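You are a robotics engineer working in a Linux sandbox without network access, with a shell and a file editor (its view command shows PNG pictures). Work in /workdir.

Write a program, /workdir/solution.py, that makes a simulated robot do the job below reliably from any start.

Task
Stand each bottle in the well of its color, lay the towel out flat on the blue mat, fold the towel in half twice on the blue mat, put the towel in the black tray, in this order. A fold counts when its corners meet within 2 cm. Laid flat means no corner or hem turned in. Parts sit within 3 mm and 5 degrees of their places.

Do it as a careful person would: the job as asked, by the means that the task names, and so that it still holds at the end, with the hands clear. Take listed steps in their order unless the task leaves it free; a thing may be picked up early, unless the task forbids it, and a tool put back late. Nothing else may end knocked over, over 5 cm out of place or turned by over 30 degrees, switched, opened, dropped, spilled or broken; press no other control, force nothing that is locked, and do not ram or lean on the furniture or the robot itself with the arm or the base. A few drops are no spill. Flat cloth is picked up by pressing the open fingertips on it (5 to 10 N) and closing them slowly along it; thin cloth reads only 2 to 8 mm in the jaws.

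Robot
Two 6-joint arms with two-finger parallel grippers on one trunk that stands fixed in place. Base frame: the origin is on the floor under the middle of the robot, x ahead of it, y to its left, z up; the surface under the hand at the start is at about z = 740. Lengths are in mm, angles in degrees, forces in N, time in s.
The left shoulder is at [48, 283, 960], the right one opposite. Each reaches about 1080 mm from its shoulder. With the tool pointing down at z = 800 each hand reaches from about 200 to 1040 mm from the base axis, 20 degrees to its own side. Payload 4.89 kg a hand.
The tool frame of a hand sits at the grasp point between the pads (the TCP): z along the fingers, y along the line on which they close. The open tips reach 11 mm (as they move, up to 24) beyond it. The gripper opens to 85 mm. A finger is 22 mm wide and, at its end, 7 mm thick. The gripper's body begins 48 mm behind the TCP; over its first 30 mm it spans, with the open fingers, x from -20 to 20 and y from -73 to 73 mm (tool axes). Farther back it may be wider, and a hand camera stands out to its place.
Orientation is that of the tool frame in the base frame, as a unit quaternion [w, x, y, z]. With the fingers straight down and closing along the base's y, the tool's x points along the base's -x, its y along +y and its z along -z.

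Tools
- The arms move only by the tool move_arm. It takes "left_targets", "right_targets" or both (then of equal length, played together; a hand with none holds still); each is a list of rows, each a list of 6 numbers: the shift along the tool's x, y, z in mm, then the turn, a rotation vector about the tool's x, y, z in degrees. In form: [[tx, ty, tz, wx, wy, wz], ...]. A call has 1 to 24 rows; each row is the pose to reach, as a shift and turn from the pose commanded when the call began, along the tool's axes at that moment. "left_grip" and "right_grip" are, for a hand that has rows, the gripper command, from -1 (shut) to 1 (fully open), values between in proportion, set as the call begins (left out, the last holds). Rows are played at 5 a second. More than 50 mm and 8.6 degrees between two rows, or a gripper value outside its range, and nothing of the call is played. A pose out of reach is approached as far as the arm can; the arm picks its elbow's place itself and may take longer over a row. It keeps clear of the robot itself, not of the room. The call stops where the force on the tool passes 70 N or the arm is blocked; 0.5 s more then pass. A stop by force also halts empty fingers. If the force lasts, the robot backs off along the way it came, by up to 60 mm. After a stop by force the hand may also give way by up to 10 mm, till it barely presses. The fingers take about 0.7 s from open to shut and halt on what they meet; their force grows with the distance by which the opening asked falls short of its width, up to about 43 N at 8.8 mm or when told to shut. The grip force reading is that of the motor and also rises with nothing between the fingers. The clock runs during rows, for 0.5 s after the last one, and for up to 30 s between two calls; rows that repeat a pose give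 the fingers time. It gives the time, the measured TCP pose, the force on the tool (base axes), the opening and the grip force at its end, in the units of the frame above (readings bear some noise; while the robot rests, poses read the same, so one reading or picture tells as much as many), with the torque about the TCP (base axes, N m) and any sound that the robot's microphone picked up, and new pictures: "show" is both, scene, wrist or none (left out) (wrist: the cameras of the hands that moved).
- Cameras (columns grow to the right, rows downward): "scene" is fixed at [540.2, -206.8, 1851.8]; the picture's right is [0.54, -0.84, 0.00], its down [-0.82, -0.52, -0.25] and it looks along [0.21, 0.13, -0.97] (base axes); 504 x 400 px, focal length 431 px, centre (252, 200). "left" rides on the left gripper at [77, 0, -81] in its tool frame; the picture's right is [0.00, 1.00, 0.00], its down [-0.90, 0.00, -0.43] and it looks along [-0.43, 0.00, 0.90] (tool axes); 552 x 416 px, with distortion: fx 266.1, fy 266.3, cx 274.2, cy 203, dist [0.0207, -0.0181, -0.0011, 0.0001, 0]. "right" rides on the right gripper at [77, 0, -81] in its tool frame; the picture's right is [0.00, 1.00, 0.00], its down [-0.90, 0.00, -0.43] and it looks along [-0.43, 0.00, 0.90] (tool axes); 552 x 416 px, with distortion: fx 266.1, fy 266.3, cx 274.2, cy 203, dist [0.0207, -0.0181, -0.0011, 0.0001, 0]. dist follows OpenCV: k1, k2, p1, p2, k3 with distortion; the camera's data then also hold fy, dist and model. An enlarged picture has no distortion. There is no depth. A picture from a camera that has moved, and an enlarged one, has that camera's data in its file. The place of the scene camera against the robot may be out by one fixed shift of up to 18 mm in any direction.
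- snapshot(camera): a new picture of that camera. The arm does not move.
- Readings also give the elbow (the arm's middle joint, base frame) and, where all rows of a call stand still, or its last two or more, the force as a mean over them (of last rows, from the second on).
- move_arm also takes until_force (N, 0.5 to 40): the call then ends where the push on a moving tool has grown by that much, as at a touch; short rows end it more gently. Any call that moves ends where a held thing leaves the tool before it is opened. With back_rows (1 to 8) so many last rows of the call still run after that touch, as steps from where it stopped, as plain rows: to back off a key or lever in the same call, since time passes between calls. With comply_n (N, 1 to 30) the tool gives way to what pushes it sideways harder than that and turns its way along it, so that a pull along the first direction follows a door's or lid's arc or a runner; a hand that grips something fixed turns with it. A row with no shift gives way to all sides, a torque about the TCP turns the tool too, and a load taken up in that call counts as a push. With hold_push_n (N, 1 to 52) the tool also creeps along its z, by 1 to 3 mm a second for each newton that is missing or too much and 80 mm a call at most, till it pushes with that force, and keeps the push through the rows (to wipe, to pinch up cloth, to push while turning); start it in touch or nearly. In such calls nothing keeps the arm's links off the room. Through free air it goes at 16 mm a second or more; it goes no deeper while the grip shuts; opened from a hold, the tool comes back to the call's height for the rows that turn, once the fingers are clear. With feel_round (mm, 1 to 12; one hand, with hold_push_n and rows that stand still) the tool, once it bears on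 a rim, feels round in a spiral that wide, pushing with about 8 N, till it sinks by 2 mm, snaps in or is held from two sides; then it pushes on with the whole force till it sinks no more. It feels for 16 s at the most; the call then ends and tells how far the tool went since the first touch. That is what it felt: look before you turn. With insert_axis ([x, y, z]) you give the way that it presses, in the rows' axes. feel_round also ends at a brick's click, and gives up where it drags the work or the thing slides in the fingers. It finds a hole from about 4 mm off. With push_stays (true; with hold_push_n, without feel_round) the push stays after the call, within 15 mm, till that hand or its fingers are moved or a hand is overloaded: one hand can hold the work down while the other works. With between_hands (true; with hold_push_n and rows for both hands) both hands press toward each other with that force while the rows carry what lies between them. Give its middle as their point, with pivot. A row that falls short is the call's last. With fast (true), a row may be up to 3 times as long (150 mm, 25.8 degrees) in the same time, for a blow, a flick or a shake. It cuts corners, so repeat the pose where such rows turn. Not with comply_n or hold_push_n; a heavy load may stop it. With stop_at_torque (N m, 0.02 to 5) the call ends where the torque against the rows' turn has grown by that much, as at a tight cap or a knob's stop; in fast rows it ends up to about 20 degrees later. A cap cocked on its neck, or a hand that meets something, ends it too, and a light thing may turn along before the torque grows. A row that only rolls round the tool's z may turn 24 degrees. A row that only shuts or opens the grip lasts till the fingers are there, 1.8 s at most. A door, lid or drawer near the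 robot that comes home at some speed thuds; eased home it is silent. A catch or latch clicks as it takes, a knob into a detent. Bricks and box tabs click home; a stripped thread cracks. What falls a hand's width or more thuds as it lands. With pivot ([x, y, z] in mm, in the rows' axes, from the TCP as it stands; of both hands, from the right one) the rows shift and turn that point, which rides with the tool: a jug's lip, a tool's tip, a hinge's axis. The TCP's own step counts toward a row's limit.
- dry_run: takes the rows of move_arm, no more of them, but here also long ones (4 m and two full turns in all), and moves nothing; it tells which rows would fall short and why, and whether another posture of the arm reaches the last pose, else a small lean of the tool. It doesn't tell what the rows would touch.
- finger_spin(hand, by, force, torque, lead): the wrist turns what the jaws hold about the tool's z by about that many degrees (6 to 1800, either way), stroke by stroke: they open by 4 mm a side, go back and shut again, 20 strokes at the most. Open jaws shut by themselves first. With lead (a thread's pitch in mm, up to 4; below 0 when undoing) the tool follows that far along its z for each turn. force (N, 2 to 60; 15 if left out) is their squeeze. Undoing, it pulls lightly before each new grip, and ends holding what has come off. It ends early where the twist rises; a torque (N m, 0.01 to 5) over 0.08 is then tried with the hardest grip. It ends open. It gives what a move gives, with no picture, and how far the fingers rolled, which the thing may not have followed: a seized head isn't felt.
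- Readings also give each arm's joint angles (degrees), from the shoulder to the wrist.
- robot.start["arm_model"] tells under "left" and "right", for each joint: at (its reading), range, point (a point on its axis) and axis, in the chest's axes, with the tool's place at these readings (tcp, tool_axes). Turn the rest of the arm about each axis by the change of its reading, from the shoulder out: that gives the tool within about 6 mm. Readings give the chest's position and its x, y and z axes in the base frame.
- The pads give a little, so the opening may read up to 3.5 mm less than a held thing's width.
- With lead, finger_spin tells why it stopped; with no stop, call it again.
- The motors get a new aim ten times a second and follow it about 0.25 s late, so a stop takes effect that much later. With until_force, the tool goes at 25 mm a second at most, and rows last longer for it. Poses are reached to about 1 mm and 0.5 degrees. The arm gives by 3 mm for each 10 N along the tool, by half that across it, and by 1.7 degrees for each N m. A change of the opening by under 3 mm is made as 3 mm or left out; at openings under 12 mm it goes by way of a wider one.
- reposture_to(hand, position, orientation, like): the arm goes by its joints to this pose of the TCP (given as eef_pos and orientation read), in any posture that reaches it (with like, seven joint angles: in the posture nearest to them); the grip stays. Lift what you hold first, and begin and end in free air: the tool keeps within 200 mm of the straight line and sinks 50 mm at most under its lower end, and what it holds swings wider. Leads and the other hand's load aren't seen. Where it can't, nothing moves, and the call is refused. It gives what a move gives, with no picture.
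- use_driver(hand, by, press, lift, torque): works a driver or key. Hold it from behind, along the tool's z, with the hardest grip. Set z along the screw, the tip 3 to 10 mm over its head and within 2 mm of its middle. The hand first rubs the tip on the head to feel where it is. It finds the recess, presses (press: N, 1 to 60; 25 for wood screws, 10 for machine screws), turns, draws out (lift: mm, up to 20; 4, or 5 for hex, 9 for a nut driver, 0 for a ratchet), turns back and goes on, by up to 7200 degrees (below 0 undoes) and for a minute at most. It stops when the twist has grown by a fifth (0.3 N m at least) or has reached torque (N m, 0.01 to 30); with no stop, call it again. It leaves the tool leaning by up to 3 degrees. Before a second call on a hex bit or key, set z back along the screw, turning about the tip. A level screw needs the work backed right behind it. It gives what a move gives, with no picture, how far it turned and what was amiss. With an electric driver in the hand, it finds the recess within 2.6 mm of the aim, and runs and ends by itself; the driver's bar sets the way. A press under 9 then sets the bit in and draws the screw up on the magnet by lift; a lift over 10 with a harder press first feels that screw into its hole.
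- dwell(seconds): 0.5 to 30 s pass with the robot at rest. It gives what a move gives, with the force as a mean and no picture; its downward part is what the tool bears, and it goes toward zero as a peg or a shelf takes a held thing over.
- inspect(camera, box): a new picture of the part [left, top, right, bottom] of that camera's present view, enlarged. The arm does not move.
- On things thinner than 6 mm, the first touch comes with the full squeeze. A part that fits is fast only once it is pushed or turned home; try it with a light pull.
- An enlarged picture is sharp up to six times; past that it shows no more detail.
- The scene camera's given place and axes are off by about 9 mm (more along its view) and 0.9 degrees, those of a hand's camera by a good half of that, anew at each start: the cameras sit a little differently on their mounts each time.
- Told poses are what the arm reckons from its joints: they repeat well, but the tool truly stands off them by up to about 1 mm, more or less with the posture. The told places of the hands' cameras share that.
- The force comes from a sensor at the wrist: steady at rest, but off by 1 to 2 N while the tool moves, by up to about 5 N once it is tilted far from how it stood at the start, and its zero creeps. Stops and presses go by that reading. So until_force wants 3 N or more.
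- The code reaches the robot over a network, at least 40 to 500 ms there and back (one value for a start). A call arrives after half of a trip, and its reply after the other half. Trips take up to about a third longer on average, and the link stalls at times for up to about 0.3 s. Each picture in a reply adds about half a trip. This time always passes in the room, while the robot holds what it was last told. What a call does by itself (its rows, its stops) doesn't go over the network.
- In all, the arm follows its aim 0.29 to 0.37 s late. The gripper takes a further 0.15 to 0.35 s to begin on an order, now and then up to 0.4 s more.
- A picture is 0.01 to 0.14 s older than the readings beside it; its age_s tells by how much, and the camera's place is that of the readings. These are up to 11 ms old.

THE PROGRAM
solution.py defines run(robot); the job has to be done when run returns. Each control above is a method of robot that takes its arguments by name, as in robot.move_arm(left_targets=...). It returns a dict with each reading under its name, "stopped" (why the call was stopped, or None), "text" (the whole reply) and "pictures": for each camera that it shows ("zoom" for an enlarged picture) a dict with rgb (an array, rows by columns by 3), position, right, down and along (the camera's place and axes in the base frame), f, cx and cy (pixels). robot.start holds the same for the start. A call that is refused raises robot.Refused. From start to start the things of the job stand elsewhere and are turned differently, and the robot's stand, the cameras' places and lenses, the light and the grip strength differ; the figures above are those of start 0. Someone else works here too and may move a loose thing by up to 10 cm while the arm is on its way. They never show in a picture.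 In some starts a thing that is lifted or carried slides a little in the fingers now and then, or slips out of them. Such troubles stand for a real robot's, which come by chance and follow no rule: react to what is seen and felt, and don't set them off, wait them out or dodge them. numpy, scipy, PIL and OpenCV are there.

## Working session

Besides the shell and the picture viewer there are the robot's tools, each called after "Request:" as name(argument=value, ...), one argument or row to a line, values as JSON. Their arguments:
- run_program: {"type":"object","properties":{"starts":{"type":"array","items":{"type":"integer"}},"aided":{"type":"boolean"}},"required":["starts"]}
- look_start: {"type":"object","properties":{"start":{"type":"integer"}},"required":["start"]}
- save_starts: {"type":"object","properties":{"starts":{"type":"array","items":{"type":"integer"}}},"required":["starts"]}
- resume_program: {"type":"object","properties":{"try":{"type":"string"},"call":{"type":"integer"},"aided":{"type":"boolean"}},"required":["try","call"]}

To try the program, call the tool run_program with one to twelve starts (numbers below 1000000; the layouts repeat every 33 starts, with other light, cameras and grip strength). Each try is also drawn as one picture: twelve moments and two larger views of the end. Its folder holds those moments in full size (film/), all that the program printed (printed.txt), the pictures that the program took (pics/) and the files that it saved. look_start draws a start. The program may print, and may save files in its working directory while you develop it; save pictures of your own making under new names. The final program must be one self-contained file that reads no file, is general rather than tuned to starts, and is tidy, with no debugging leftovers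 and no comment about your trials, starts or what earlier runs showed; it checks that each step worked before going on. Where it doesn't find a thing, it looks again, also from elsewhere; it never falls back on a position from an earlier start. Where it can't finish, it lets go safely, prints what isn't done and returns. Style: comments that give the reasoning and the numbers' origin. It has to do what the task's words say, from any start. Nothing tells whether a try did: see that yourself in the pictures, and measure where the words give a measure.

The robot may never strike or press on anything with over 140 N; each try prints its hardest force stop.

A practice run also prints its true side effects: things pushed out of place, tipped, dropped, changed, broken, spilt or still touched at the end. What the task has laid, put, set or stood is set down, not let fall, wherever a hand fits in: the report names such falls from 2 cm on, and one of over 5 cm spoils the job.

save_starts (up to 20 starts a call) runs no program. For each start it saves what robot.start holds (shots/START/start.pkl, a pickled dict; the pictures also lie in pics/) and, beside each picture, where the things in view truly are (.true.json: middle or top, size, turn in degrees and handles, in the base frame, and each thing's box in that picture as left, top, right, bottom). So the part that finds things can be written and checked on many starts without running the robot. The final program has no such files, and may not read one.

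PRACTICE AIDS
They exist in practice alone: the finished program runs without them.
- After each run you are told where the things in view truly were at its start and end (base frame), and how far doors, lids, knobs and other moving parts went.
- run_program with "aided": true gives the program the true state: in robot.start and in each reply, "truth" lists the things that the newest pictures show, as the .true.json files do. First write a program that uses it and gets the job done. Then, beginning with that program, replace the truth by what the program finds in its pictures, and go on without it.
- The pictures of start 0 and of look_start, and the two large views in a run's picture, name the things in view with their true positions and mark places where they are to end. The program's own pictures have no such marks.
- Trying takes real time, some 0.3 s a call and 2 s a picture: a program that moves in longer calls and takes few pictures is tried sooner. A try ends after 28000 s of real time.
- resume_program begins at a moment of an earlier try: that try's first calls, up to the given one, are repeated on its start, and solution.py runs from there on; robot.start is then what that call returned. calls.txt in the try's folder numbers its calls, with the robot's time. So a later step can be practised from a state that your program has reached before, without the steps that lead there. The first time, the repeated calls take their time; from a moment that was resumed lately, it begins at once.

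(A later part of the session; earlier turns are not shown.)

```bash
cd /workdir/dev; cat parts/00_head.py parts/20_motion.py parts/40_bench.py
```

```text
import itertools
from typing import NamedTuple

import cv2
import numpy as np
from scipy.optimize import least_squares
from scipy.spatial.transform import Rotation
# ---------------------------------------------------------------- arms

HANDS = ("left", "right")
SIDE = {"left": 1.0, "right": -1.0}
FINGERS_DOWN = np.diag([-1.0, 1.0, -1.0])
CAMERA_IN_TOOL = np.array([77.0, 0.0, -81.0])
OPEN = 85.0
FINGER_HALF = 11.0


class Pose(NamedTuple):
    point: np.ndarray
    axes: np.ndarray

    def shifted(self, by):
        return Pose(self.point + by, self.axes)

    def raised_to(self, z):
        return Pose(at_height(self.point, z), self.axes)

    def backed(self, by):
        return self.shifted(-by * self.axes[:, 2])

    @property
    def tip(self):
        """Where the fingers end when they are shut."""
        return self.point + tip_reach(0) * self.axes[:, 2]

    @staticmethod
    def with_tip(tip, axes):
        return Pose(tip, axes).backed(tip_reach(0))


def tip_reach(width):
    """How far the fingers end beyond the TCP at this opening, found by touching the mat."""
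    return float(np.interp(width, [0, 30, 45, 60, OPEN], [25, 24, 22.5, 19.4, 11]))


def tool_axes(yaw, tilt=0.0, toward=None):
    """Fingers down with the camera on the side opposite to the heading `yaw`, then leaned so
    that the tips point `tilt` degrees toward the heading `toward` (by default `yaw`)."""
    axis = at_height(-left_of(polar(yaw if toward is None else toward)), 0.0)
    return rotation(axis * tilt) @ rotation(UP * yaw) @ FINGERS_DOWN


def turn_between(a, b):
    """Rotation vector (degrees) of the shortest turn from direction a to direction b."""
    axis = np.cross(a, b)
    return unit(axis) * np.degrees(np.arctan2(np.linalg.norm(axis), np.dot(a, b)))


class Arm:
    """Reach of one arm in its working posture (elbow up), from the robot's own arm model."""

    def __init__(self, hand, start):
        model = start["arm_model"][hand]
        joints, axes = np.array(model["point"], float), np.array(model["axis"], float)
        self.base = np.array(start["chest position"], float) + joints[0]
        self.sideways = (joints[5] - joints[0]) @ axes[1]       # of the wrist from the arm's plane
        self.stretch = sum(np.linalg.norm(np.cross(joints[b] - joints[a], axes[1])) for a, b in ((1, 3), (3, 4)))
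        self.wrist = abs((joints[6] - joints[5]) @ axes[5])
        self.hand = abs((model["tcp"] - joints[5]) @ axes[6])

    def posture(self, pose):
        """Heading of the arm's plane, length of the stretched part, and the last two joints."""
        z = pose.axes[:, 2]
        centre = pose.point - self.hand * z - self.base
        radius = max(np.hypot(*centre[:2]), abs(self.sideways) + 1)
        plane = heading(centre) - np.degrees(np.arcsin(self.sideways / radius))
        across = at_height(left_of(polar(plane)), 0.0)
        link = unit(np.cross(z, across))
        length = np.linalg.norm(centre - across * self.sideways - link * self.wrist)
        roll = np.degrees(np.arctan2(pose.axes[:, 1] @ link, -pose.axes[:, 0] @ link))
        return plane, length, np.degrees(np.arccos(z @ across)), roll

    def reaches(self, pose, spare=12.0):
        """With `spare` mm left in the elbow, clear of the wrist's dead points and the roll's stops."""
        _, length, bend, roll = self.posture(pose)
        return 260 < length < self.stretch - spare and 22 < bend < 158 and abs(roll) < 165

    def nearest(self, pose):
        """The pose, drawn in toward the shoulder as far as it takes to reach it."""
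        inward = at_height(unit((self.base - pose.point)[:2]), 0.0)
        return pose.shifted(inward * max(0.0, 1.1 * (self.posture(pose)[1] - self.stretch + 25)))

    def leaning(self, tip, yaw, toward=None):
        """The pose with the shut fingers' tips at this point, leaned away from the shoulder (or
        `toward` a heading) as little as it takes to reach it: 45 degrees add 140 mm at the table
        and 220 mm high above it."""
        for tilt in range(0, 65, 5):
            pose = Pose.with_tip(tip, tool_axes(yaw, tilt, heading(tip - self.base) if toward is None else toward))
            if self.posture(pose)[1] < self.stretch - 25:
                break
        return self.nearest(pose)

    def coordinates(self, pose):
        """Point, lean and yaw. The yaw is counted so that a straight blend of two such
        vectors never takes the roll joint across its stop."""
        lean = turn_between(-UP, pose.axes[:, 2])
        yaw = heading(-(rotation(-lean) @ pose.axes)[:, 0])
        plane, _, _, roll = self.posture(pose)
        near = plane - roll
        return np.r_[pose.point, lean, near + wrap(yaw - near)]

    @staticmethod
    def pose(coordinates):
        return Pose(coordinates[:3], rotation(coordinates[3:6]) @ tool_axes(coordinates[6]))


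class Body:
    """The robot: moves in the base frame, and pictures with the cameras' measured fixes."""

    def __init__(self, robot):
        self.robot = robot
        self.state = robot.start
        self.arms = {hand: Arm(hand, robot.start) for hand in HANDS}
        self.fixes = {camera: np.zeros(6) for camera in MOUNT_ERROR}
        self.gains = {}

    def pose(self, hand):
        w, x, y, z = self.state[hand + "_orientation"]
        return Pose(np.array(self.state[hand + "_eef_pos"], float), Rotation.from_quat([x, y, z, w]).as_matrix())

    def width(self, hand):
        return self.state[hand + "_width"]

    def force(self, hand):
        return np.array(self.state[hand + "_force"], float)

    def _rows(self, paths, step, turn):
        """Cuts the paths (lists of poses, equally long) into rows of at most `step` mm and `turn` degrees."""
        knots = {hand: np.array([self.arms[hand].coordinates(p) for p in [self.pose(hand), *path]])
                 for hand, path in paths.items()}
        counts = 1
        for k in knots.values():
            change = np.diff(k, axis=0)
            angle = np.linalg.norm(change[:, 3:6], axis=1) + np.abs(change[:, 6])
            need = np.maximum(np.linalg.norm(change[:, :3], axis=1) / step, angle / turn)
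            counts = np.maximum(counts, np.ceil(need - 1e-6).astype(int))
        times = np.concatenate([i + np.arange(1, n + 1) / n for i, n in enumerate(counts)])
        if len(times) > 2:      # ease into the end, so that the arm does not swing past it
            times = np.r_[times[:-1], times[-1] - 0.3 * (times[-1] - times[-2]), times[-1]]
        return {hand: [Arm.pose(np.array([np.interp(t, np.arange(len(k)), c) for c in k.T])) for t in times]
                for hand, k in knots.items()}

    def move(self, paths, step=45.0, turn=8.0, rest=0, widths=None, show=None, **options):
        """Moves each hand to its pose, or through its list of poses, and waits `rest` rows.
        Returns why the robot stopped early, or None."""
        paths = {hand: [path] if isinstance(path, Pose) else list(path) for hand, path in paths.items()}
        rows = {hand: r + r[-1:] * rest for hand, r in self._rows(paths, step, turn).items()}
        for hand, width in (widths or {}).items():
            options[hand + "_grip"] = float(np.clip(2 * width / OPEN - 1, -1, 1))
        origin = {hand: self.pose(hand) for hand in rows}
        total = len(next(iter(rows.values())))
        for first in range(0, total, 24):
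            call = dict(options)
            for hand, (point, axes) in origin.items():
                part = rows[hand][first:first + 24]
                call[hand + "_targets"] = [[*map(float, (p.point - point) @ axes), *map(float, rotvec(axes.T @ p.axes))]
                                           for p in part]
                origin[hand] = part[-1]
            if show and first + 24 >= total:
                call["show"] = show
            self.state = self.robot.move_arm(**call)
            log_state(self, {h: r[-1].point for h, r in rows.items()}, options)  #DEV
            if self.state["stopped"]:
                return self.state["stopped"]
            if "hold_push_n" not in options and any(dist(self.pose(h).point, origin[h].point) > 12 for h in rows):
                return "out of reach"
        return None

    def stay(self, hands, rows=1, **options):
        """Rows that stand still: to open or shut the fingers, or to press."""
        return self.move({hand: self.pose(hand) for hand in hands}, rest=rows - 1, **options)

    def settle(self, hand, pose, within=0.7):
        """Makes up for the millimetre or so by which a move falls beside its aim."""
        for _ in range(2):
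            if dist(self.pose(hand).point, pose.point) > within:
                self.move({hand: pose}, rest=1)

    def view(self, camera):
        """The picture that came with the last move, or else a new one."""
        picture = (self.state.get("pictures") or {}).get(camera)
        if picture is None:
            picture = self.robot.snapshot(camera=camera)["pictures"][camera]
        return self._view(camera, picture)

    def _view(self, camera, picture):
        view = View(camera, picture, self.fixes[camera], self.gains.get(camera))
        self.gains[camera] = view.gain
        keep_view(view, picture, self)  #DEV
        return view

    def close_up(self, whole, points):
        """An enlarged picture of the part of the view `whole` in which these points lie."""
        pixels = whole.project(points).reshape(-1, 2)
        size = np.array(whole.labels.shape[::-1], float)
        half = size / 2 * np.clip((np.ptp(pixels, axis=0) / size).max(), 1 / 6, 1)
        middle = np.clip((pixels.min(0) + pixels.max(0)) / 2, half, size - half)
        box = [int(round(c)) for c in (*(middle - half), *(middle + half))]
        return self._view(whole.camera, self.robot.inspect(camera=whole.camera, box=box)["pictures"]["zoom"])


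def hand_points(width):
    """Points on the outside of a hand (tool frame): fingers, their links, body and camera."""
    parts = [grid([-11, 0, 11], side * (width / 2 + np.array([0, thick])), [z])
             for side in (-1, 1) for z, thick in ((22, 7), (10, 9), (-2, 11), (-14, 14))]
    parts += [grid([-15, 0, 15], side * (width / 2 + np.linspace(0, thick, 4)), [z])
              for side in (-1, 1) for z, thick in ((-24, 20), (-36, 28))]
    parts.append(grid([-20, 0, 20], np.linspace(-68, 68, 12), [-48, -63, -78]))
    parts.append(grid(np.linspace(-38, 38, 7), np.linspace(-38, 38, 7), [-80, -110, -140]))
    parts.append(CAMERA_IN_TOOL + grid([-24, -12, 0, 12, 24], [-24, -12, 0, 12, 24], [-30, -10, 10]))
    return np.concatenate(parts).astype(float)
# ---------------------------------------------------------------- the work place

class GiveUp(Exception):
    """A step cannot be finished; the text says why."""


class Bench:
    """Where the mat, the caddy, the tray and the bottles are, and moves that keep clear of them."""

    TRAVEL_Z = 970.0    # a carried bottle then passes 38 mm over the tips of the others

    def __init__(self, body):
        self.body = body
        self.poses = {}
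        self.bottles = {}
        self.near_edge = None

    # ---- getting about

    def route(self, hand, goal, height):
        """Up to `height`, across, and down to the goal."""
        arm, here = self.body.arms[hand], self.body.pose(hand)
        return [arm.nearest(here.raised_to(max(here.point[2], height))) if here.point[2] < height - 1 else here,
                arm.nearest(goal.raised_to(height)) if goal.point[2] < height - 1 else goal, goal]

    def travel(self, goals, height=TRAVEL_Z, **options):
        return self.body.move({hand: self.route(hand, goal, height) for hand, goal in goals.items()}, **options)

    @staticmethod
    def rest_pose(hand):
        """Beside the trunk, where the arm hides nothing of the table from the scene camera."""
        return Pose(np.array([470.0, 520.0 * SIDE[hand], 1000.0]), tool_axes(0))

    def park(self, hands=HANDS, **options):
        away = {hand: self.rest_pose(hand) for hand in hands
                if dist(self.body.pose(hand).point, self.rest_pose(hand).point) > 20}
        if away:
            self.travel(away, **options)

    def look_from(self, spots, **options):
        """Pictures from the hands' cameras, the fingers pointing down at (x, y, z, yaw)."""
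        goals = {hand: self.body.arms[hand].nearest(Pose(np.array(spot[:3], float), tool_axes(spot[3])))
                 for hand, spot in spots.items()}
        self.travel(goals, height=900.0, rest=2, show="wrist", widths=dict.fromkeys(spots, OPEN), **options)
        return {hand: self.body.view(hand) for hand in spots}

    def inside(self, name, size, points, margin=0.0):
        return (np.abs(local(points, self.poses[name])) < np.array(size) / 2 + margin).all(-1)

    def surface_z(self, points):
        """Height of what a thing would lie on."""
        z = np.where(self.inside("mat", MAT_SIZE, points), MAT_Z, TABLE_Z)
        return np.where(self.inside("tray", TRAY_SIZE, points), TRAY_FLOOR_Z, z)

    def clearance(self, points, skip=None):
        """Least distance of the points from the bottles (but one), the caddy and the far side,
        where the instruction card leans back from about 30 mm behind the mat."""
        gaps = [bottle.distance(points).min() for color, bottle in self.bottles.items() if color != skip]
        beyond = np.c_[np.abs(local(points, self.poses["caddy"])) - CADDY_SIZE / 2, points[:, 2] - CADDY_Z]
        gaps.append(beyond.max(1).min())
        far = self.poses["mat"][0] + MAT_SIZE[0] / 2 + 30
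        gaps.append((far + 0.25 * (points[:, 2] - TABLE_Z) - points[:, 0]).min())
        return min(gaps)

    # ---- the mat, the caddy and the tray

    def search(self, name, view, reach=None):
        """Finds a flat thing in a view, anywhere or near its last place: pose, score and sighting."""
        pattern = PATTERNS[name]
        step, turn = {"mat": (15, 6), "tray": (15, 10), "caddy": (12, 20)}[name]
        if reach is None:
            centres = grid(np.arange(600, 1040, step), np.arange(-750, 750, step))
            turns = np.arange(-90, pattern.period - 90, turn)
        else:
            centres = self.poses[name][:2] + grid(*[around(reach, step / 2)] * 2)
            turns = self.poses[name][2] + around(reach / 4, turn / 2) * (name != "mat")
        pose, score = pattern.search(view, centres, np.unique(turns))
        pose, sighting = pattern.measure(view, pose)
        return pose, score, sighting

    def find(self, name):
        """Looks for a flat thing with the scene camera and then from the hands, till it is found."""
        for hand, y in ((None, 0), ("right", -380), ("right", -80), ("left", 250), (None, 0)):
            if hand is None:
                self.park(rest=2, show="scene")
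                view = self.body.view("scene")
            else:
                self.park([other for other in HANDS if other != hand])
                view = self.look_from({hand: (780, y, 1080, 0)})[hand]
            pose, score, sighting = self.search(name, view)
            log("find", name, pose, score)  #DEV
            if score > 0.55:
                self.poses[name] = pose
                return view, name, sighting
        raise GiveUp(f"the {name} was not found")

    def survey(self):
        """Finds everything, and measures how the cameras sit: the wells leave a bottle about
        1 mm of play, while the cameras' given places are some 5 mm off. Seen from several
        sides and heights, the caddy and the mat only stay put with the right correction."""
        sightings = [self.find("mat"), self.find("caddy")]
        tray_view = self.find("tray")[0]
        (mat_x, mat_y, _), (caddy_x, caddy_y, _) = self.poses["mat"], self.poses["caddy"]
        overhead = []
        for left, right in (((1080, 0), (1020, 0)), ((1000, -80), (910, -80)),
                            ((930, 10), (910, 0)), ((1000, 90), (910, 80))):
            views = self.look_from({"left": (mat_x - 60, max(mat_y + 110, caddy_y + 400), *left),
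                                    "right": (caddy_x, caddy_y, *right)})
            overhead += views.values()
            for hand, name in (("left", "mat"), ("right", "caddy"), ("right", "mat")):
                _, score, sighting = self.search(name, views[hand], reach=45)
                if score > 0.35 and len(sighting[0]) > 25:
                    sightings.append((views[hand], name, sighting))
        self.calibrate(sightings)
        for view in overhead + [tray_view]:
            view.set_fix(self.body.fixes[view.camera])
        self.poses["tray"] = self.search("tray", tray_view, reach=60)[0]
        self.find_near_edge(sightings[0][0])
        self.find_bottles(COLOR_NAMES, overhead)

    def find_near_edge(self, view):
        """The x at which the table ends toward the robot; the mat's edge if that does not show."""
        mat_x, mat_y, _ = self.poses["mat"]
        xs = mat_x - MAT_SIZE[0] / 2 - np.arange(0, 150, 2.0)
        points = at_height(grid(xs, mat_y + around(400, 20)), TABLE_Z)
        share = (view.label_at(points) == TABLE).reshape(len(xs), -1).mean(1)
        self.near_edge = xs[share >= 0.7 * share.max()].min()
        log("near edge", self.near_edge - mat_x)  #DEV

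    def calibrate(self, sightings):
        """Fits the cameras' fixes. A sighting that fits badly (of a thing that was moved in
        between, say) is left out and the fit repeated."""
        poses = {name: self.poses[name] for name in ("mat", "caddy")}
        while True:
            fixes, found, misfits = fit_cameras(sightings, poses)
            log("calibrate", fixes, found, np.array(misfits) * 10)  #DEV
            if max(misfits) < 1.0 or len(sightings) <= 6:
                break
            sightings.pop(int(np.argmax(misfits)))
        self.body.fixes = fixes
        self.poses.update(found)

    def check_caddy(self, view):
        """Measures the caddy anew in a near view. False if it does not show there."""
        pattern = PATTERNS["caddy"]
        pose, sighting = pattern.measure(view, self.poses["caddy"])
        if pattern.scores(view, pose[None])[0] < 0.4:
            pose, score, sighting = self.search("caddy", view, reach=120)
            if score < 0.4:
                return False
        log("caddy", pose, len(sighting[0]), pattern.scores(view, pose[None])[0], truth(self.body, "caddy"))  #DEV
        if len(sighting[0]) >= 40:
            self.move_caddy(pose)
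        return True

    def move_caddy(self, pose):
        """Notes the caddy's new place; the bottles that stand in it go along."""
        for color, bottle in self.bottles.items():
            if self.in_well(bottle):
                self.bottles[color] = bottle._replace(foot=at_height(placed(WELLS[color], pose), bottle.foot[2]))
        self.poses["caddy"] = pose

    def check_tray(self, view):
        """Measures the tray anew, if enough of it shows."""
        pose, score, sighting = self.search("tray", view, reach=120)
        log("tray", self.poses["tray"], pose, score, len(sighting[0]), truth(self.body, "tray"))  #DEV
        if score > 0.5 and len(sighting[0]) > 40:
            self.poses["tray"] = pose

    def refind_caddy(self):
        old = self.poses["caddy"]
        self.find("caddy")
        new, self.poses["caddy"] = self.poses["caddy"], old
        self.move_caddy(new)

    # ---- the bottles

    def at_home(self, color):
        return Bottle(color, at_height(placed(WELLS[color], self.poses["caddy"]), WELL_FLOOR_Z), UP)

    def in_well(self, bottle):
        return bottle.upright and dist(bottle.foot, self.at_home(bottle.color).foot) < 6

    def astray(self):
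        return [color for color in COLOR_NAMES if color not in self.bottles or not self.in_well(self.bottles[color])]

    def check_wells(self):
        """Looks into the caddy from above and notes which bottles stand in their wells."""
        self.park(["left"])
        for again in (False, True):
            x, y, _ = self.poses["caddy"]
            view = self.look_from({"right": (x + 50, y, 1010, 0)})["right"]
            if self.check_caddy(view) or again:
                break
            self.refind_caddy()
        for color in COLOR_NAMES:
            if stands_there(view, self.at_home(color)):
                self.bottles[color] = self.at_home(color)
            elif color not in self.astray():
                del self.bottles[color]

    def free_places(self, centre=None, reach=130):
        """Points of the table's top, outside the caddy, where a bottle could be."""
        if centre is None:
            xy = grid(np.arange(560, self.poses["mat"][0] + 260, 5), np.arange(-780, 780, 5))
        else:
            xy = centre[:2] + grid(*[around(reach, 4)] * 2)
        xy = xy[~self.inside("caddy", CADDY_SIZE, xy, 8)]
        return at_height(xy, self.surface_z(xy))

    def find_bottles(self, colors, views):
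        """Finds bottles anywhere on the table. In one slanted view a standing bottle looks much
        like a lying one, so each candidate is judged by the three views that show it best."""
        places = self.free_places()
        for color in colors:
            found = [find_bottle(view, color, places, lying) for view in views for lying in (False, True)]
            best, best_score = None, 0.5
            for bottle, own_score in found:
                if own_score > 0.5:
                    scores = sorted(bottle_scores(view, color, bottle.foot[None], bottle.axis[None])[0] for view in views)
                    score = 0.9 * np.mean(scores[-3:]) + 0.1 * own_score
                    if score > best_score:
                        best, best_score = bottle, score
            log("bottle", COLOR_NAMES[color], best, best_score)  #DEV
            self.bottles.pop(color, None)
            if best is not None:
                self.bottles[color] = best

    def recount_bottles(self):
        """Looks over the whole table for the bottles that are not in their wells."""
        self.check_wells()
        mat_x, mat_y, _ = self.poses["mat"]
        self.park(rest=2, show="scene")
        whole = self.body.view("scene")
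        views = [self.body.close_up(whole, at_height(grid([560, 1080], [mat_y - 500, mat_y + 350]), TABLE_Z))]
        for shift in (0, 1):
            views += self.look_from({"left": (mat_x - 110 + 90 * shift, mat_y + 240 - 100 * shift, 1060, -30 * shift),
                                     "right": (mat_x - 20 - 90 * shift, mat_y - 200 - 100 * shift, 1060, 30 - 30 * shift)}).values()
        self.find_bottles(self.astray(), views)
```

```bash
cd /workdir/dev; cat parts/60_cloth.py parts/70_spread.py
```

```text
# ---------------------------------------------------------------- handling cloth

class Spoiled(Exception):
    """The towel is not as the next move needs it: it has to be put down and looked at anew."""


def tip_pose(xy, z, yaw, tilt, width):
    """The hand with the middle of its fingertips over `xy` and their lowest edges at height z.
    It leans about the line on which the fingers close, so that both touch."""
    axes = tool_axes(yaw, tilt)
    return Pose(at_height(xy, z + FINGER_HALF * abs(axes[2, 0])) - tip_reach(width) * axes[:, 2], axes)


# Cloth buckles readily along its threads but badly on the bias. So a corner is pinched square to a
# hem: FLAP is left between that hem and the outer finger, END between the other and their middle.
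PINCH, FLAP, END = 48.0, 9.0, 14.0
DEEP = FLAP + PINCH / 2
NEAR, ASIDE = -170.0, 12.0      # place of the flat towel's near hem from the mat's middle: away from the caddy


def edge_pose(xy, z, inward, tilt, width):
    """The same with the tips leaned `inward` and their lowest edges on `xy`."""
    return tip_pose(xy + inward * FINGER_HALF * np.cos(np.radians(tilt)), z, heading(inward), tilt, width)


class Cloth:
    """Looking at the towel, and what the hands can do to it."""

    PUSH = 8.0     # the task advises 5 to 10 N for pinching up cloth

    def __init__(self, bench):
        self.bench, self.body = bench, bench.body
        self.holding = set()

    @property
    def mat(self):
        return self.bench.poses["mat"][:2]

    # ---- looking

    def allowed(self, xy):
        bench = self.bench
        on_table = (xy[..., 0] > bench.near_edge + 4) & (xy[..., 0] < self.mat[0] + MAT_SIZE[0] / 2 + 25)
        return (on_table | bench.inside("tray", TRAY_SIZE, xy, 40)) & ~bench.inside("caddy", CADDY_SIZE, xy, 15)

    def outline(self, view, about=None, margin=60.0, z=MAT_Z + 2 * LAYER):
        """The towel in a view: near the points `about`, or anywhere on the table."""
        if about is None:
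            about = self.mat + [[-200, -600], [220, 650]]
        about = np.reshape(about, (-1, 2))
        return Outline(view, about.min(0) - margin, about.max(0) + margin, self.allowed, z)

    def look(self):
        """The whole towel, from the scene camera, or from a hand where that does not show it all."""
        self.bench.park([hand for hand in HANDS if hand not in self.holding], rest=1)
        whole = self.body.view("scene")
        rough = self.outline(whole)
        about = rough.points if rough else self.mat + [[-200, -250], [200, 550]]
        frame = grid(*np.stack([about.min(0) - 40, about.max(0) + 40], 1))
        best = self.outline(self.body.close_up(whole, at_height(frame, MAT_Z)), about)
        if not self.holding and not (best and best.open_share() > 0.9 and best.centre[1] < self.mat[1] + 250):
            best = self.look_closer(best)
        if not best:
            raise Spoiled("the towel was not found")
        noted(best)  #DEV
        return best

    def look_closer(self, best):
        for spot in ([best.centre] if best else []) + [self.mat + [0, y] for y in (0, 380, -380)]:
            hand = "left" if spot[1] > self.mat[1] - 100 else "right"
            self.bench.park([other for other in HANDS if other != hand])
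            outline = self.outline(self.bench.look_from({hand: (spot[0] + 10, spot[1], 1060, 0)})[hand])
            if outline and (outline.open_share() > 0.9 or not best or outline.area > best.area):
                best = outline
            if best and best.open_share() > 0.8:
                break
        return best

    def corner_seen(self, hand, corner, within):
        """A corner as the hand's camera shows it now, or None."""
        outline = self.outline(self.body.view(hand), corner.point + 30 * corner.inward, 100)
        near = [c for c in outline.corners if dist(c.point, corner.point) < within and c.inward @ corner.inward > 0.7]
        seen = min(near, key=lambda c: dist(c.point, corner.point) - 20 * c.score, default=None)
        log("near look", hand, corner.point, corner.score, "->", seen and (seen.point, round(seen.angle), round(seen.score, 2)))  #DEV
        return seen

    def confirm(self, hand, points):
        """Makes sure, just before the fingers go to it, that the outline still runs through these points."""
        outline = self.outline(self.body.view(hand), points, 100)
        gaps = [np.linalg.norm(outline.points - point, axis=1).min() if outline else np.inf for point in points]
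        log("confirm", np.array(gaps))  #DEV
        if max(gaps) > 18:
            raise Spoiled("the towel has been moved")

    def overhangs(self, outline):
        return np.sum(outline.points[:, 0] < self.bench.near_edge + 12) > 150

    # ---- planning

    def fits(self, hand, pose, width):
        """Gap round the hand at this pose; negative if it cannot come down there."""
        arm = self.body.arms[hand]
        if not (arm.reaches(pose) and arm.reaches(pose.backed(70))):
            return -1.0
        return self.bench.clearance(pose.point + hand_points(width) @ pose.axes.T)

    def best_touch(self, hand, options, width):
        """The best pose for pressing the fingertips on the cloth, and its option; None if there is
        none. An option is a spot, a yaw, a cost, and the turn that the roll joint must have left."""
        best, best_cost = None, np.inf
        for option, tilt in itertools.product(options, (0, 12, -12, 24, -24, 36, -36)):
            xy, yaw, cost, turn = option[:4]
            pose = tip_pose(xy, float(self.bench.surface_z(xy)) + LAYER, yaw, tilt, width)
            room = self.fits(hand, pose, width) if cost + abs(tilt) < best_cost else -1.0
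            if room > 5:
                roll = self.body.arms[hand].posture(pose)[3]
                total = cost + abs(tilt) + 4 * max(0, 20 - room) + 4 * max(0, abs(roll - turn) - 130) + abs(roll) / 20
                if total < best_cost:
                    best, best_cost = (pose, option), total
        return best

    def touch_pose(self, hand, xy, width):
        """A pose for pressing on this spot at any yaw, or None."""
        best = self.best_touch(hand, [(xy, yaw, 0, 0) for yaw in range(-150, 180, 30)], width)
        return best and best[0]

    # ---- doing

    def approach(self, poses, width, look=True, above=70):
        """Brings the fingers above these poses, from where the cameras show what they will meet."""
        if self.bench.travel({hand: pose.backed(above) for hand, pose in poses.items()}, height=920.0,
                             widths=dict.fromkeys(poses, width), rest=1, show="wrist" if look else None):
            raise Spoiled("the hand did not get to the towel")

    def press(self, hands, push):
        """Lets the fingertips creep down till they all press with about this force."""
        for _ in range(5):
            self.body.stay(hands, rows=4, hold_push_n=push)
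            if all(-self.body.force(hand) @ self.body.pose(hand).axes[:, 2] > 0.7 * push for hand in hands):
                return
        raise Spoiled("the fingers found nothing to press on")

    def touch(self, poses, push):
        """Comes down along the fingers, which leaves the cloth where it is, and presses."""
        if self.body.move({hand: [pose.backed(by) for by in (55, 15, 2)] for hand, pose in poses.items()}, step=20, rest=1):
            raise Spoiled("the hand was stopped on its way down")
        self.press(list(poses), push)

    def pinch(self, poses, width):
        """Closes the pressing fingers bit by bit: they go no deeper while they shut, yet their
        tips move out by up to 6 mm, and the push has to follow."""
        self.touch(poses, self.PUSH)
        self.holding |= set(poses)
        for opening in np.linspace(width, 0, int(np.ceil(width / 14)) + 1)[1:]:
            self.body.stay(list(poses), hold_push_n=self.PUSH, widths=dict.fromkeys(poses, opening))
        self.check_hold("the fingers closed on nothing")

    def check_hold(self, otherwise, least=0.7):
        """A pinch of cloth reads 1.2 mm or more; empty fingers read none."""
        if min(self.body.width(hand) for hand in self.holding) < least:
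            raise Spoiled(otherwise)

    def carry(self, paths, **options):
        """Moves with the towel in hand, and makes sure that it is still there."""
        stopped = self.body.move(paths, **options)
        if stopped and "until_force" not in options:
            raise Spoiled(stopped)
        self.check_hold("the towel slipped from the fingers")
        return stopped

    def span(self):
        return dist(*(self.body.pose(hand).tip for hand in HANDS))

    def pull_taut(self, apart):
        """Draws the hands toward these poses till the towel pulls. Returns their distance, less the
        8 mm that they run on while the stop takes effect."""
        taut = self.carry(apart, step=4, until_force=3.5)
        log("span", self.span() - 8, taut)  #DEV
        if not taut:
            raise Spoiled("the towel never came taut")
        return self.span() - 8

    def let_go(self, hands, width=45.0):
        self.body.stay(hands, rows=2, widths=dict.fromkeys(hands, width))
        self.withdraw(hands)

    def release(self, hands, outward, width, then=()):
        """Lets go of an edge that has been laid down. The hands move `outward` as they open, so
        that the inner fingers stay put and don't rub the top layer. They may `then` go on through
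        stations (way outward, height) to tip over what they held."""
        held = {hand: self.body.pose(hand) for hand in hands}
        self.body.move({hand: pose.shifted(at_height((width / 2 - 8) * outward, 3.0)) for hand, pose in held.items()},
                       step=6, rest=2, widths=dict.fromkeys(hands, width))
        peek(self.body, "opened")  #DEV
        if then:
            self.body.move({hand: [self.body.arms[hand].nearest(pose.shifted(at_height(-way * outward, MAT_Z + z - pose.tip[2]))) for way, z in then]
                            for hand, pose in held.items()}, step=8)
        self.withdraw(hands)

    def withdraw(self, hands, **options):
        self.holding -= set(hands)
        self.body.move({hand: [self.body.pose(hand).backed(by) for by in (30, 70)] for hand in hands}, step=20, **options)

    def wipe(self, strokes, push, step=4.0):
        """Presses the fingertips on the cloth and drags its top layer along: hand -> (pose, shift)."""
        self.touch({hand: pose for hand, (pose, _) in strokes.items()}, push)
        self.body.move({hand: self.body.pose(hand).shifted(at_height(shift, 0.0)) for hand, (_, shift) in strokes.items()},
                       step=step, rest=1, hold_push_n=push)
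        self.body.move({hand: self.body.pose(hand).shifted(15 * UP) for hand in strokes}, step=10)

    def shifted_tips(self, shift):
        """The holding hands with their fingertips shifted alike."""
        poses = {hand: self.body.pose(hand) for hand in HANDS if hand in self.holding}
        return {hand: self.body.arms[hand].leaning(pose.tip + shift, self.body.arms[hand].coordinates(pose)[6])
                for hand, pose in poses.items()}

    def put_down(self, on_mat=False):
        """Lets down whatever the hands may still hold, and frees them. The opening does not
        prove a hand empty, so none opens before it is down."""
        hands = [hand for hand in HANDS if hand in self.holding]
        if not hands:
            return
        tips = np.array([self.body.pose(hand).tip for hand in hands])
        middle, below = tips.mean(0), at_height(tips, MAT_Z + 20)
        if on_mat or middle[2] > MAT_Z + 150 or self.bench.clearance(below) < 45 or below[:, 0].min() < self.bench.near_edge + 30:
            self.bench.park([hand for hand in HANDS if hand not in hands])
            high = max(middle[2], 1000.0 if len(hands) == 2 else 1150.0)    # from one hand it hangs longer
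            way = [at_height(middle, high), at_height(self.mat + [40, 100], high), at_height(self.mat + [-90, 100], MAT_Z + 20)]
        else:
            way = [at_height(middle, min(middle[2], MAT_Z + 20))]
        for point in way:       # one call each, as a call ends where the towel leaves a hand
            for _ in range(2):
                now = np.mean([self.body.pose(hand).tip for hand in hands], axis=0)
                if dist(now, point) > 8:
                    self.body.move(self.shifted_tips(point - now), step=30)
        self.let_go(hands)
# ---------------------------------------------------------------- step 2: opening the towel out

class Spreader:
    """Gravity sorts the towel out. Hung from one corner, its lowest point is the opposite one;
    stretched between those two and laid down, it shows the other two; and hung from the ends of
    a long hem, it can be laid open. How far the hands get apart tells which corners they hold."""

    INSET = 33.0        # of the pinch on a tip of the heap
    HANG_Z = 1045.0     # the towel then hangs just clear of the table

    def __init__(self, cloth):
        self.cloth, self.bench, self.body = cloth, cloth.bench, cloth.body
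        self.yaws = {}      # at which each hand's corner points to the other hand
        self.used = {}      # how much of the long hem each hand's pinch takes up
        self.failed = []    # tips that could not be got hold of since the towel last moved

    # ---- corners

    def grip(self, hand, corner):
        """Square to a hem if it is a clean corner, else across the tip, or askew where room or reach
        want it. Returns the pose, and the option with the length of hem that it uses; or None."""
        ways = [(self.INSET * corner.inward, heading(corner.inward) + skew, 40 + abs(skew), corner.inward, 40.0)
                for skew in around(45, 15)]
        if corner.score > 0.5:
            ways += [(END * corner.hem + DEEP * corner.short_hem, heading(corner.hem), 0, corner.hem, END),
                     (END * corner.short_hem + DEEP * corner.hem, heading(corner.short_hem), 10, corner.hem, FLAP + PINCH)]
        options = [(corner.point + offset, yaw + flip, cost, wrap(-90 * SIDE[hand] - heading(body)), used)
                   for offset, yaw, cost, body, used in ways for flip in (0, 180)]
        return self.cloth.best_touch(hand, sorted(options, key=lambda option: option[2]), PINCH)

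    def long_hem(self, outline):
        """Two of the towel's own corners whose long hems run toward each other, or None."""
        best, best_score = None, 0.5
        for left, right in itertools.permutations(outline.corners, 2):
            line = right.point - left.point
            if (line[1] < 0 and 290 < np.linalg.norm(line) < 410 and left.across @ right.across > 0
                    and min(unit(line) @ left.hem, -unit(line) @ right.hem) > 0.75):
                score = min(left.score, right.score) * np.interp(np.linalg.norm(line), [290, 385], [0.6, 1.0])
                if score > best_score and self.grip("left", left) and self.grip("right", right):
                    best, best_score = {"left": left, "right": right}, score
        return best

    def take(self, corners):
        """Pinches a corner with each of these hands, after a near look at it."""
        self.failed += [corner.point for corner in corners.values()]
        grips = {hand: self.grip(hand, corner) for hand, corner in corners.items()}
        if not all(grips.values()):
            raise Spoiled("a corner is out of reach")
        self.cloth.approach({hand: pose for hand, (pose, _) in grips.items()}, PINCH)
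        for hand, corner in corners.items():
            seen, spot = self.cloth.corner_seen(hand, corner, 25), grips[hand][1][0]
            if seen:
                grips[hand] = self.grip(hand, seen) or grips[hand]
            elif not self.cloth.outline(self.body.view(hand), spot, 100).covers(spot):
                raise Spoiled("the towel has been moved")
            _, yaw, _, turn, self.used[hand] = grips[hand][1]
            self.yaws[hand] = yaw + turn
        self.cloth.pinch({hand: pose for hand, (pose, _) in grips.items()}, PINCH)

    def holding_at(self, hand, xy, z):
        return self.body.arms[hand].leaning(at_height(xy, z), self.yaws[hand])

    def spread_to(self, stations, span):
        """Ways for both hands, `span` apart along y, through stations (x, y from the mat's middle, z)."""
        return {hand: [self.holding_at(hand, self.cloth.mat + [x, y + SIDE[hand] * span / 2], z) for x, y, z in stations]
                for hand in HANDS}

    # ---- moves

    def open_heap(self, outline):
        """Starts from the likeliest corner that the left hand reaches."""
        def promise(corner):    # a tip that stands out from the heap is likely to lie in one layer
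            tried = sum(dist(corner.point, point) < 25 for point in self.failed)
            return corner.score + dist(corner.point, outline.centre) / 300 - corner.angle / 400 - tried

        corner = next((c for c in sorted(outline.corners, key=promise, reverse=True) if self.grip("left", c)), None)
        if corner is None:
            return self.fetch(outline)
        self.bench.park(["right"])
        for left_to_try in (3, 2, 1, 0):
            self.take({"left": corner})
            corner, length = self.draw_out()
            # Only from one corner to the opposite one is the towel this long.
            if length > 422 or not left_to_try:
                break
            self.cloth.let_go(["left"])
        self.take({"right": corner})
        self.lay_open()

    def lay_again(self, outline):
        self.take(self.long_hem(outline))
        self.lay_open()

    def draw_out(self):
        """The left hand hangs the towel up and lays it out along y, drawing it 25 mm farther than
        it can be long, so that the end lies flat. Returns that end and its distance."""
        start = np.array([self.cloth.mat[0] - 45, max(self.cloth.mat[1] - 60, -120)])
        lift = [self.cloth.shifted_tips(by * UP)["left"] for by in (40, 200)]
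        self.cloth.carry({"left": lift + [self.holding_at("left", start + [0, y], 1190) for y in (250, 0)]}, step=35, rest=3)
        self.cloth.carry({"left": [self.holding_at("left", start + [0, y], z)
                                   for y, z in ((15, 1140), (230, 880), (400, 785), (480, 762))]}, step=30)
        self.failed = []
        outline, tip = self.cloth.look(), self.body.pose("left").tip[:2]
        ends = [corner for corner in outline.corners if corner.point[1] < tip[1] - 150]
        if not ends:
            raise Spoiled("the towel did not hang out")
        end = max(ends, key=lambda corner: dist(corner.point, tip) + 40 * corner.score)
        log("drawn", round(dist(end.point, tip)), round(end.score, 2))  #DEV
        return end, dist(end.point, tip)

    def fetch(self, outline):
        """The right hand brings a towel that lies beyond the left one's reach back to the mat."""
        self.bench.park(["left"])
        pose = self.cloth.touch_pose("right", outline.points.mean(0), PINCH)
        if not pose:
            raise GiveUp("the towel lies out of reach")
        self.cloth.approach({"right": pose}, PINCH, look=False)
        self.cloth.pinch({"right": pose}, PINCH)
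        self.cloth.put_down(on_mat=True)

    def lay_open(self):
        """Changes corners till the hands hold a long hem, and lays the towel down from it."""
        for _ in range(3):
            span = self.stretch()
            log("expected", TOWEL_SIZE[1] - sum(self.used.values()))  #DEV
            if abs(span + sum(self.used.values()) - TOWEL_SIZE[1]) < 32:
                return self.lay_over_edge(span)
            self.change_corner(span)
        raise Spoiled("no long hem was got hold of")

    def lay_over_edge(self, span):
        """The free hem meets the mat first, and the hands draw toward the robot, some 70 mm farther
        than the towel hangs, which drags it smooth. On the table the pinches would leave the held
        hem pleated or tucked under; so it is let go past the near edge, where it hangs straight."""
        edge = self.bench.near_edge - self.cloth.mat[0]
        way = self.spread_to([(edge + x, ASIDE, z) for x, z in (
            (300, self.HANG_Z), (300, 1000), (285, 965), (120, 820), (40, 775), (-25, 760))], span)
        self.cloth.carry({hand: path[:1] for hand, path in way.items()}, step=30, rest=4)
        self.cloth.carry({hand: path[1:] for hand, path in way.items()}, step=24)
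        self.cloth.let_go(HANDS, 30.0)

    def stretch(self):
        """Lifts the towel and draws the hands apart till it pulls. Returns their distance."""
        middle = [(-40, 70, self.HANG_Z)]
        # Rising by different ways, the hands must not get farther apart than they are.
        lift, up = self.cloth.shifted_tips(110 * UP), self.spread_to(middle, min(self.cloth.span() - 25, 380))
        self.cloth.carry({hand: [lift[hand], *up[hand]] for hand in HANDS}, step=30, rest=2)
        return self.cloth.pull_taut(self.spread_to(middle, 520))

    def change_corner(self, span):
        """Lays the towel down toward the robot, so that its free corners trail. The long hem of
        each runs to one of the hands: that hand holds on, and the other takes the corner.
        The corner of the upper layer is best, as the lower one would twist the towel."""
        self.cloth.carry(self.spread_to([(65, 90, 1000), (55, 90, 940), (-70, 90, 810), (-150, 90, 758)], span), step=25)
        outline, choices = self.cloth.look(), []
        for corner, (keeper, taker) in itertools.product(outline.corners, (HANDS, HANDS[::-1])):
            line = self.body.pose(keeper).tip[:2] - corner.point
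            length = np.linalg.norm(line)
            if corner.score > 0.35 and 270 < length < 410 and unit(line) @ corner.hem > 0.7 and self.grip(taker, corner):
                choices.append((corner.score + outline.stripe_runs_on(corner) - abs(length - 355) / 100, taker, corner))
        log("choices", [(round(c[0], 2), c[1], c[2].point) for c in choices])  #DEV
        if not choices:
            raise Spoiled("no free corner shows")
        _, taker, corner = max(choices, key=lambda choice: choice[0])
        self.cloth.let_go([taker])
        self.take({taker: corner})
```

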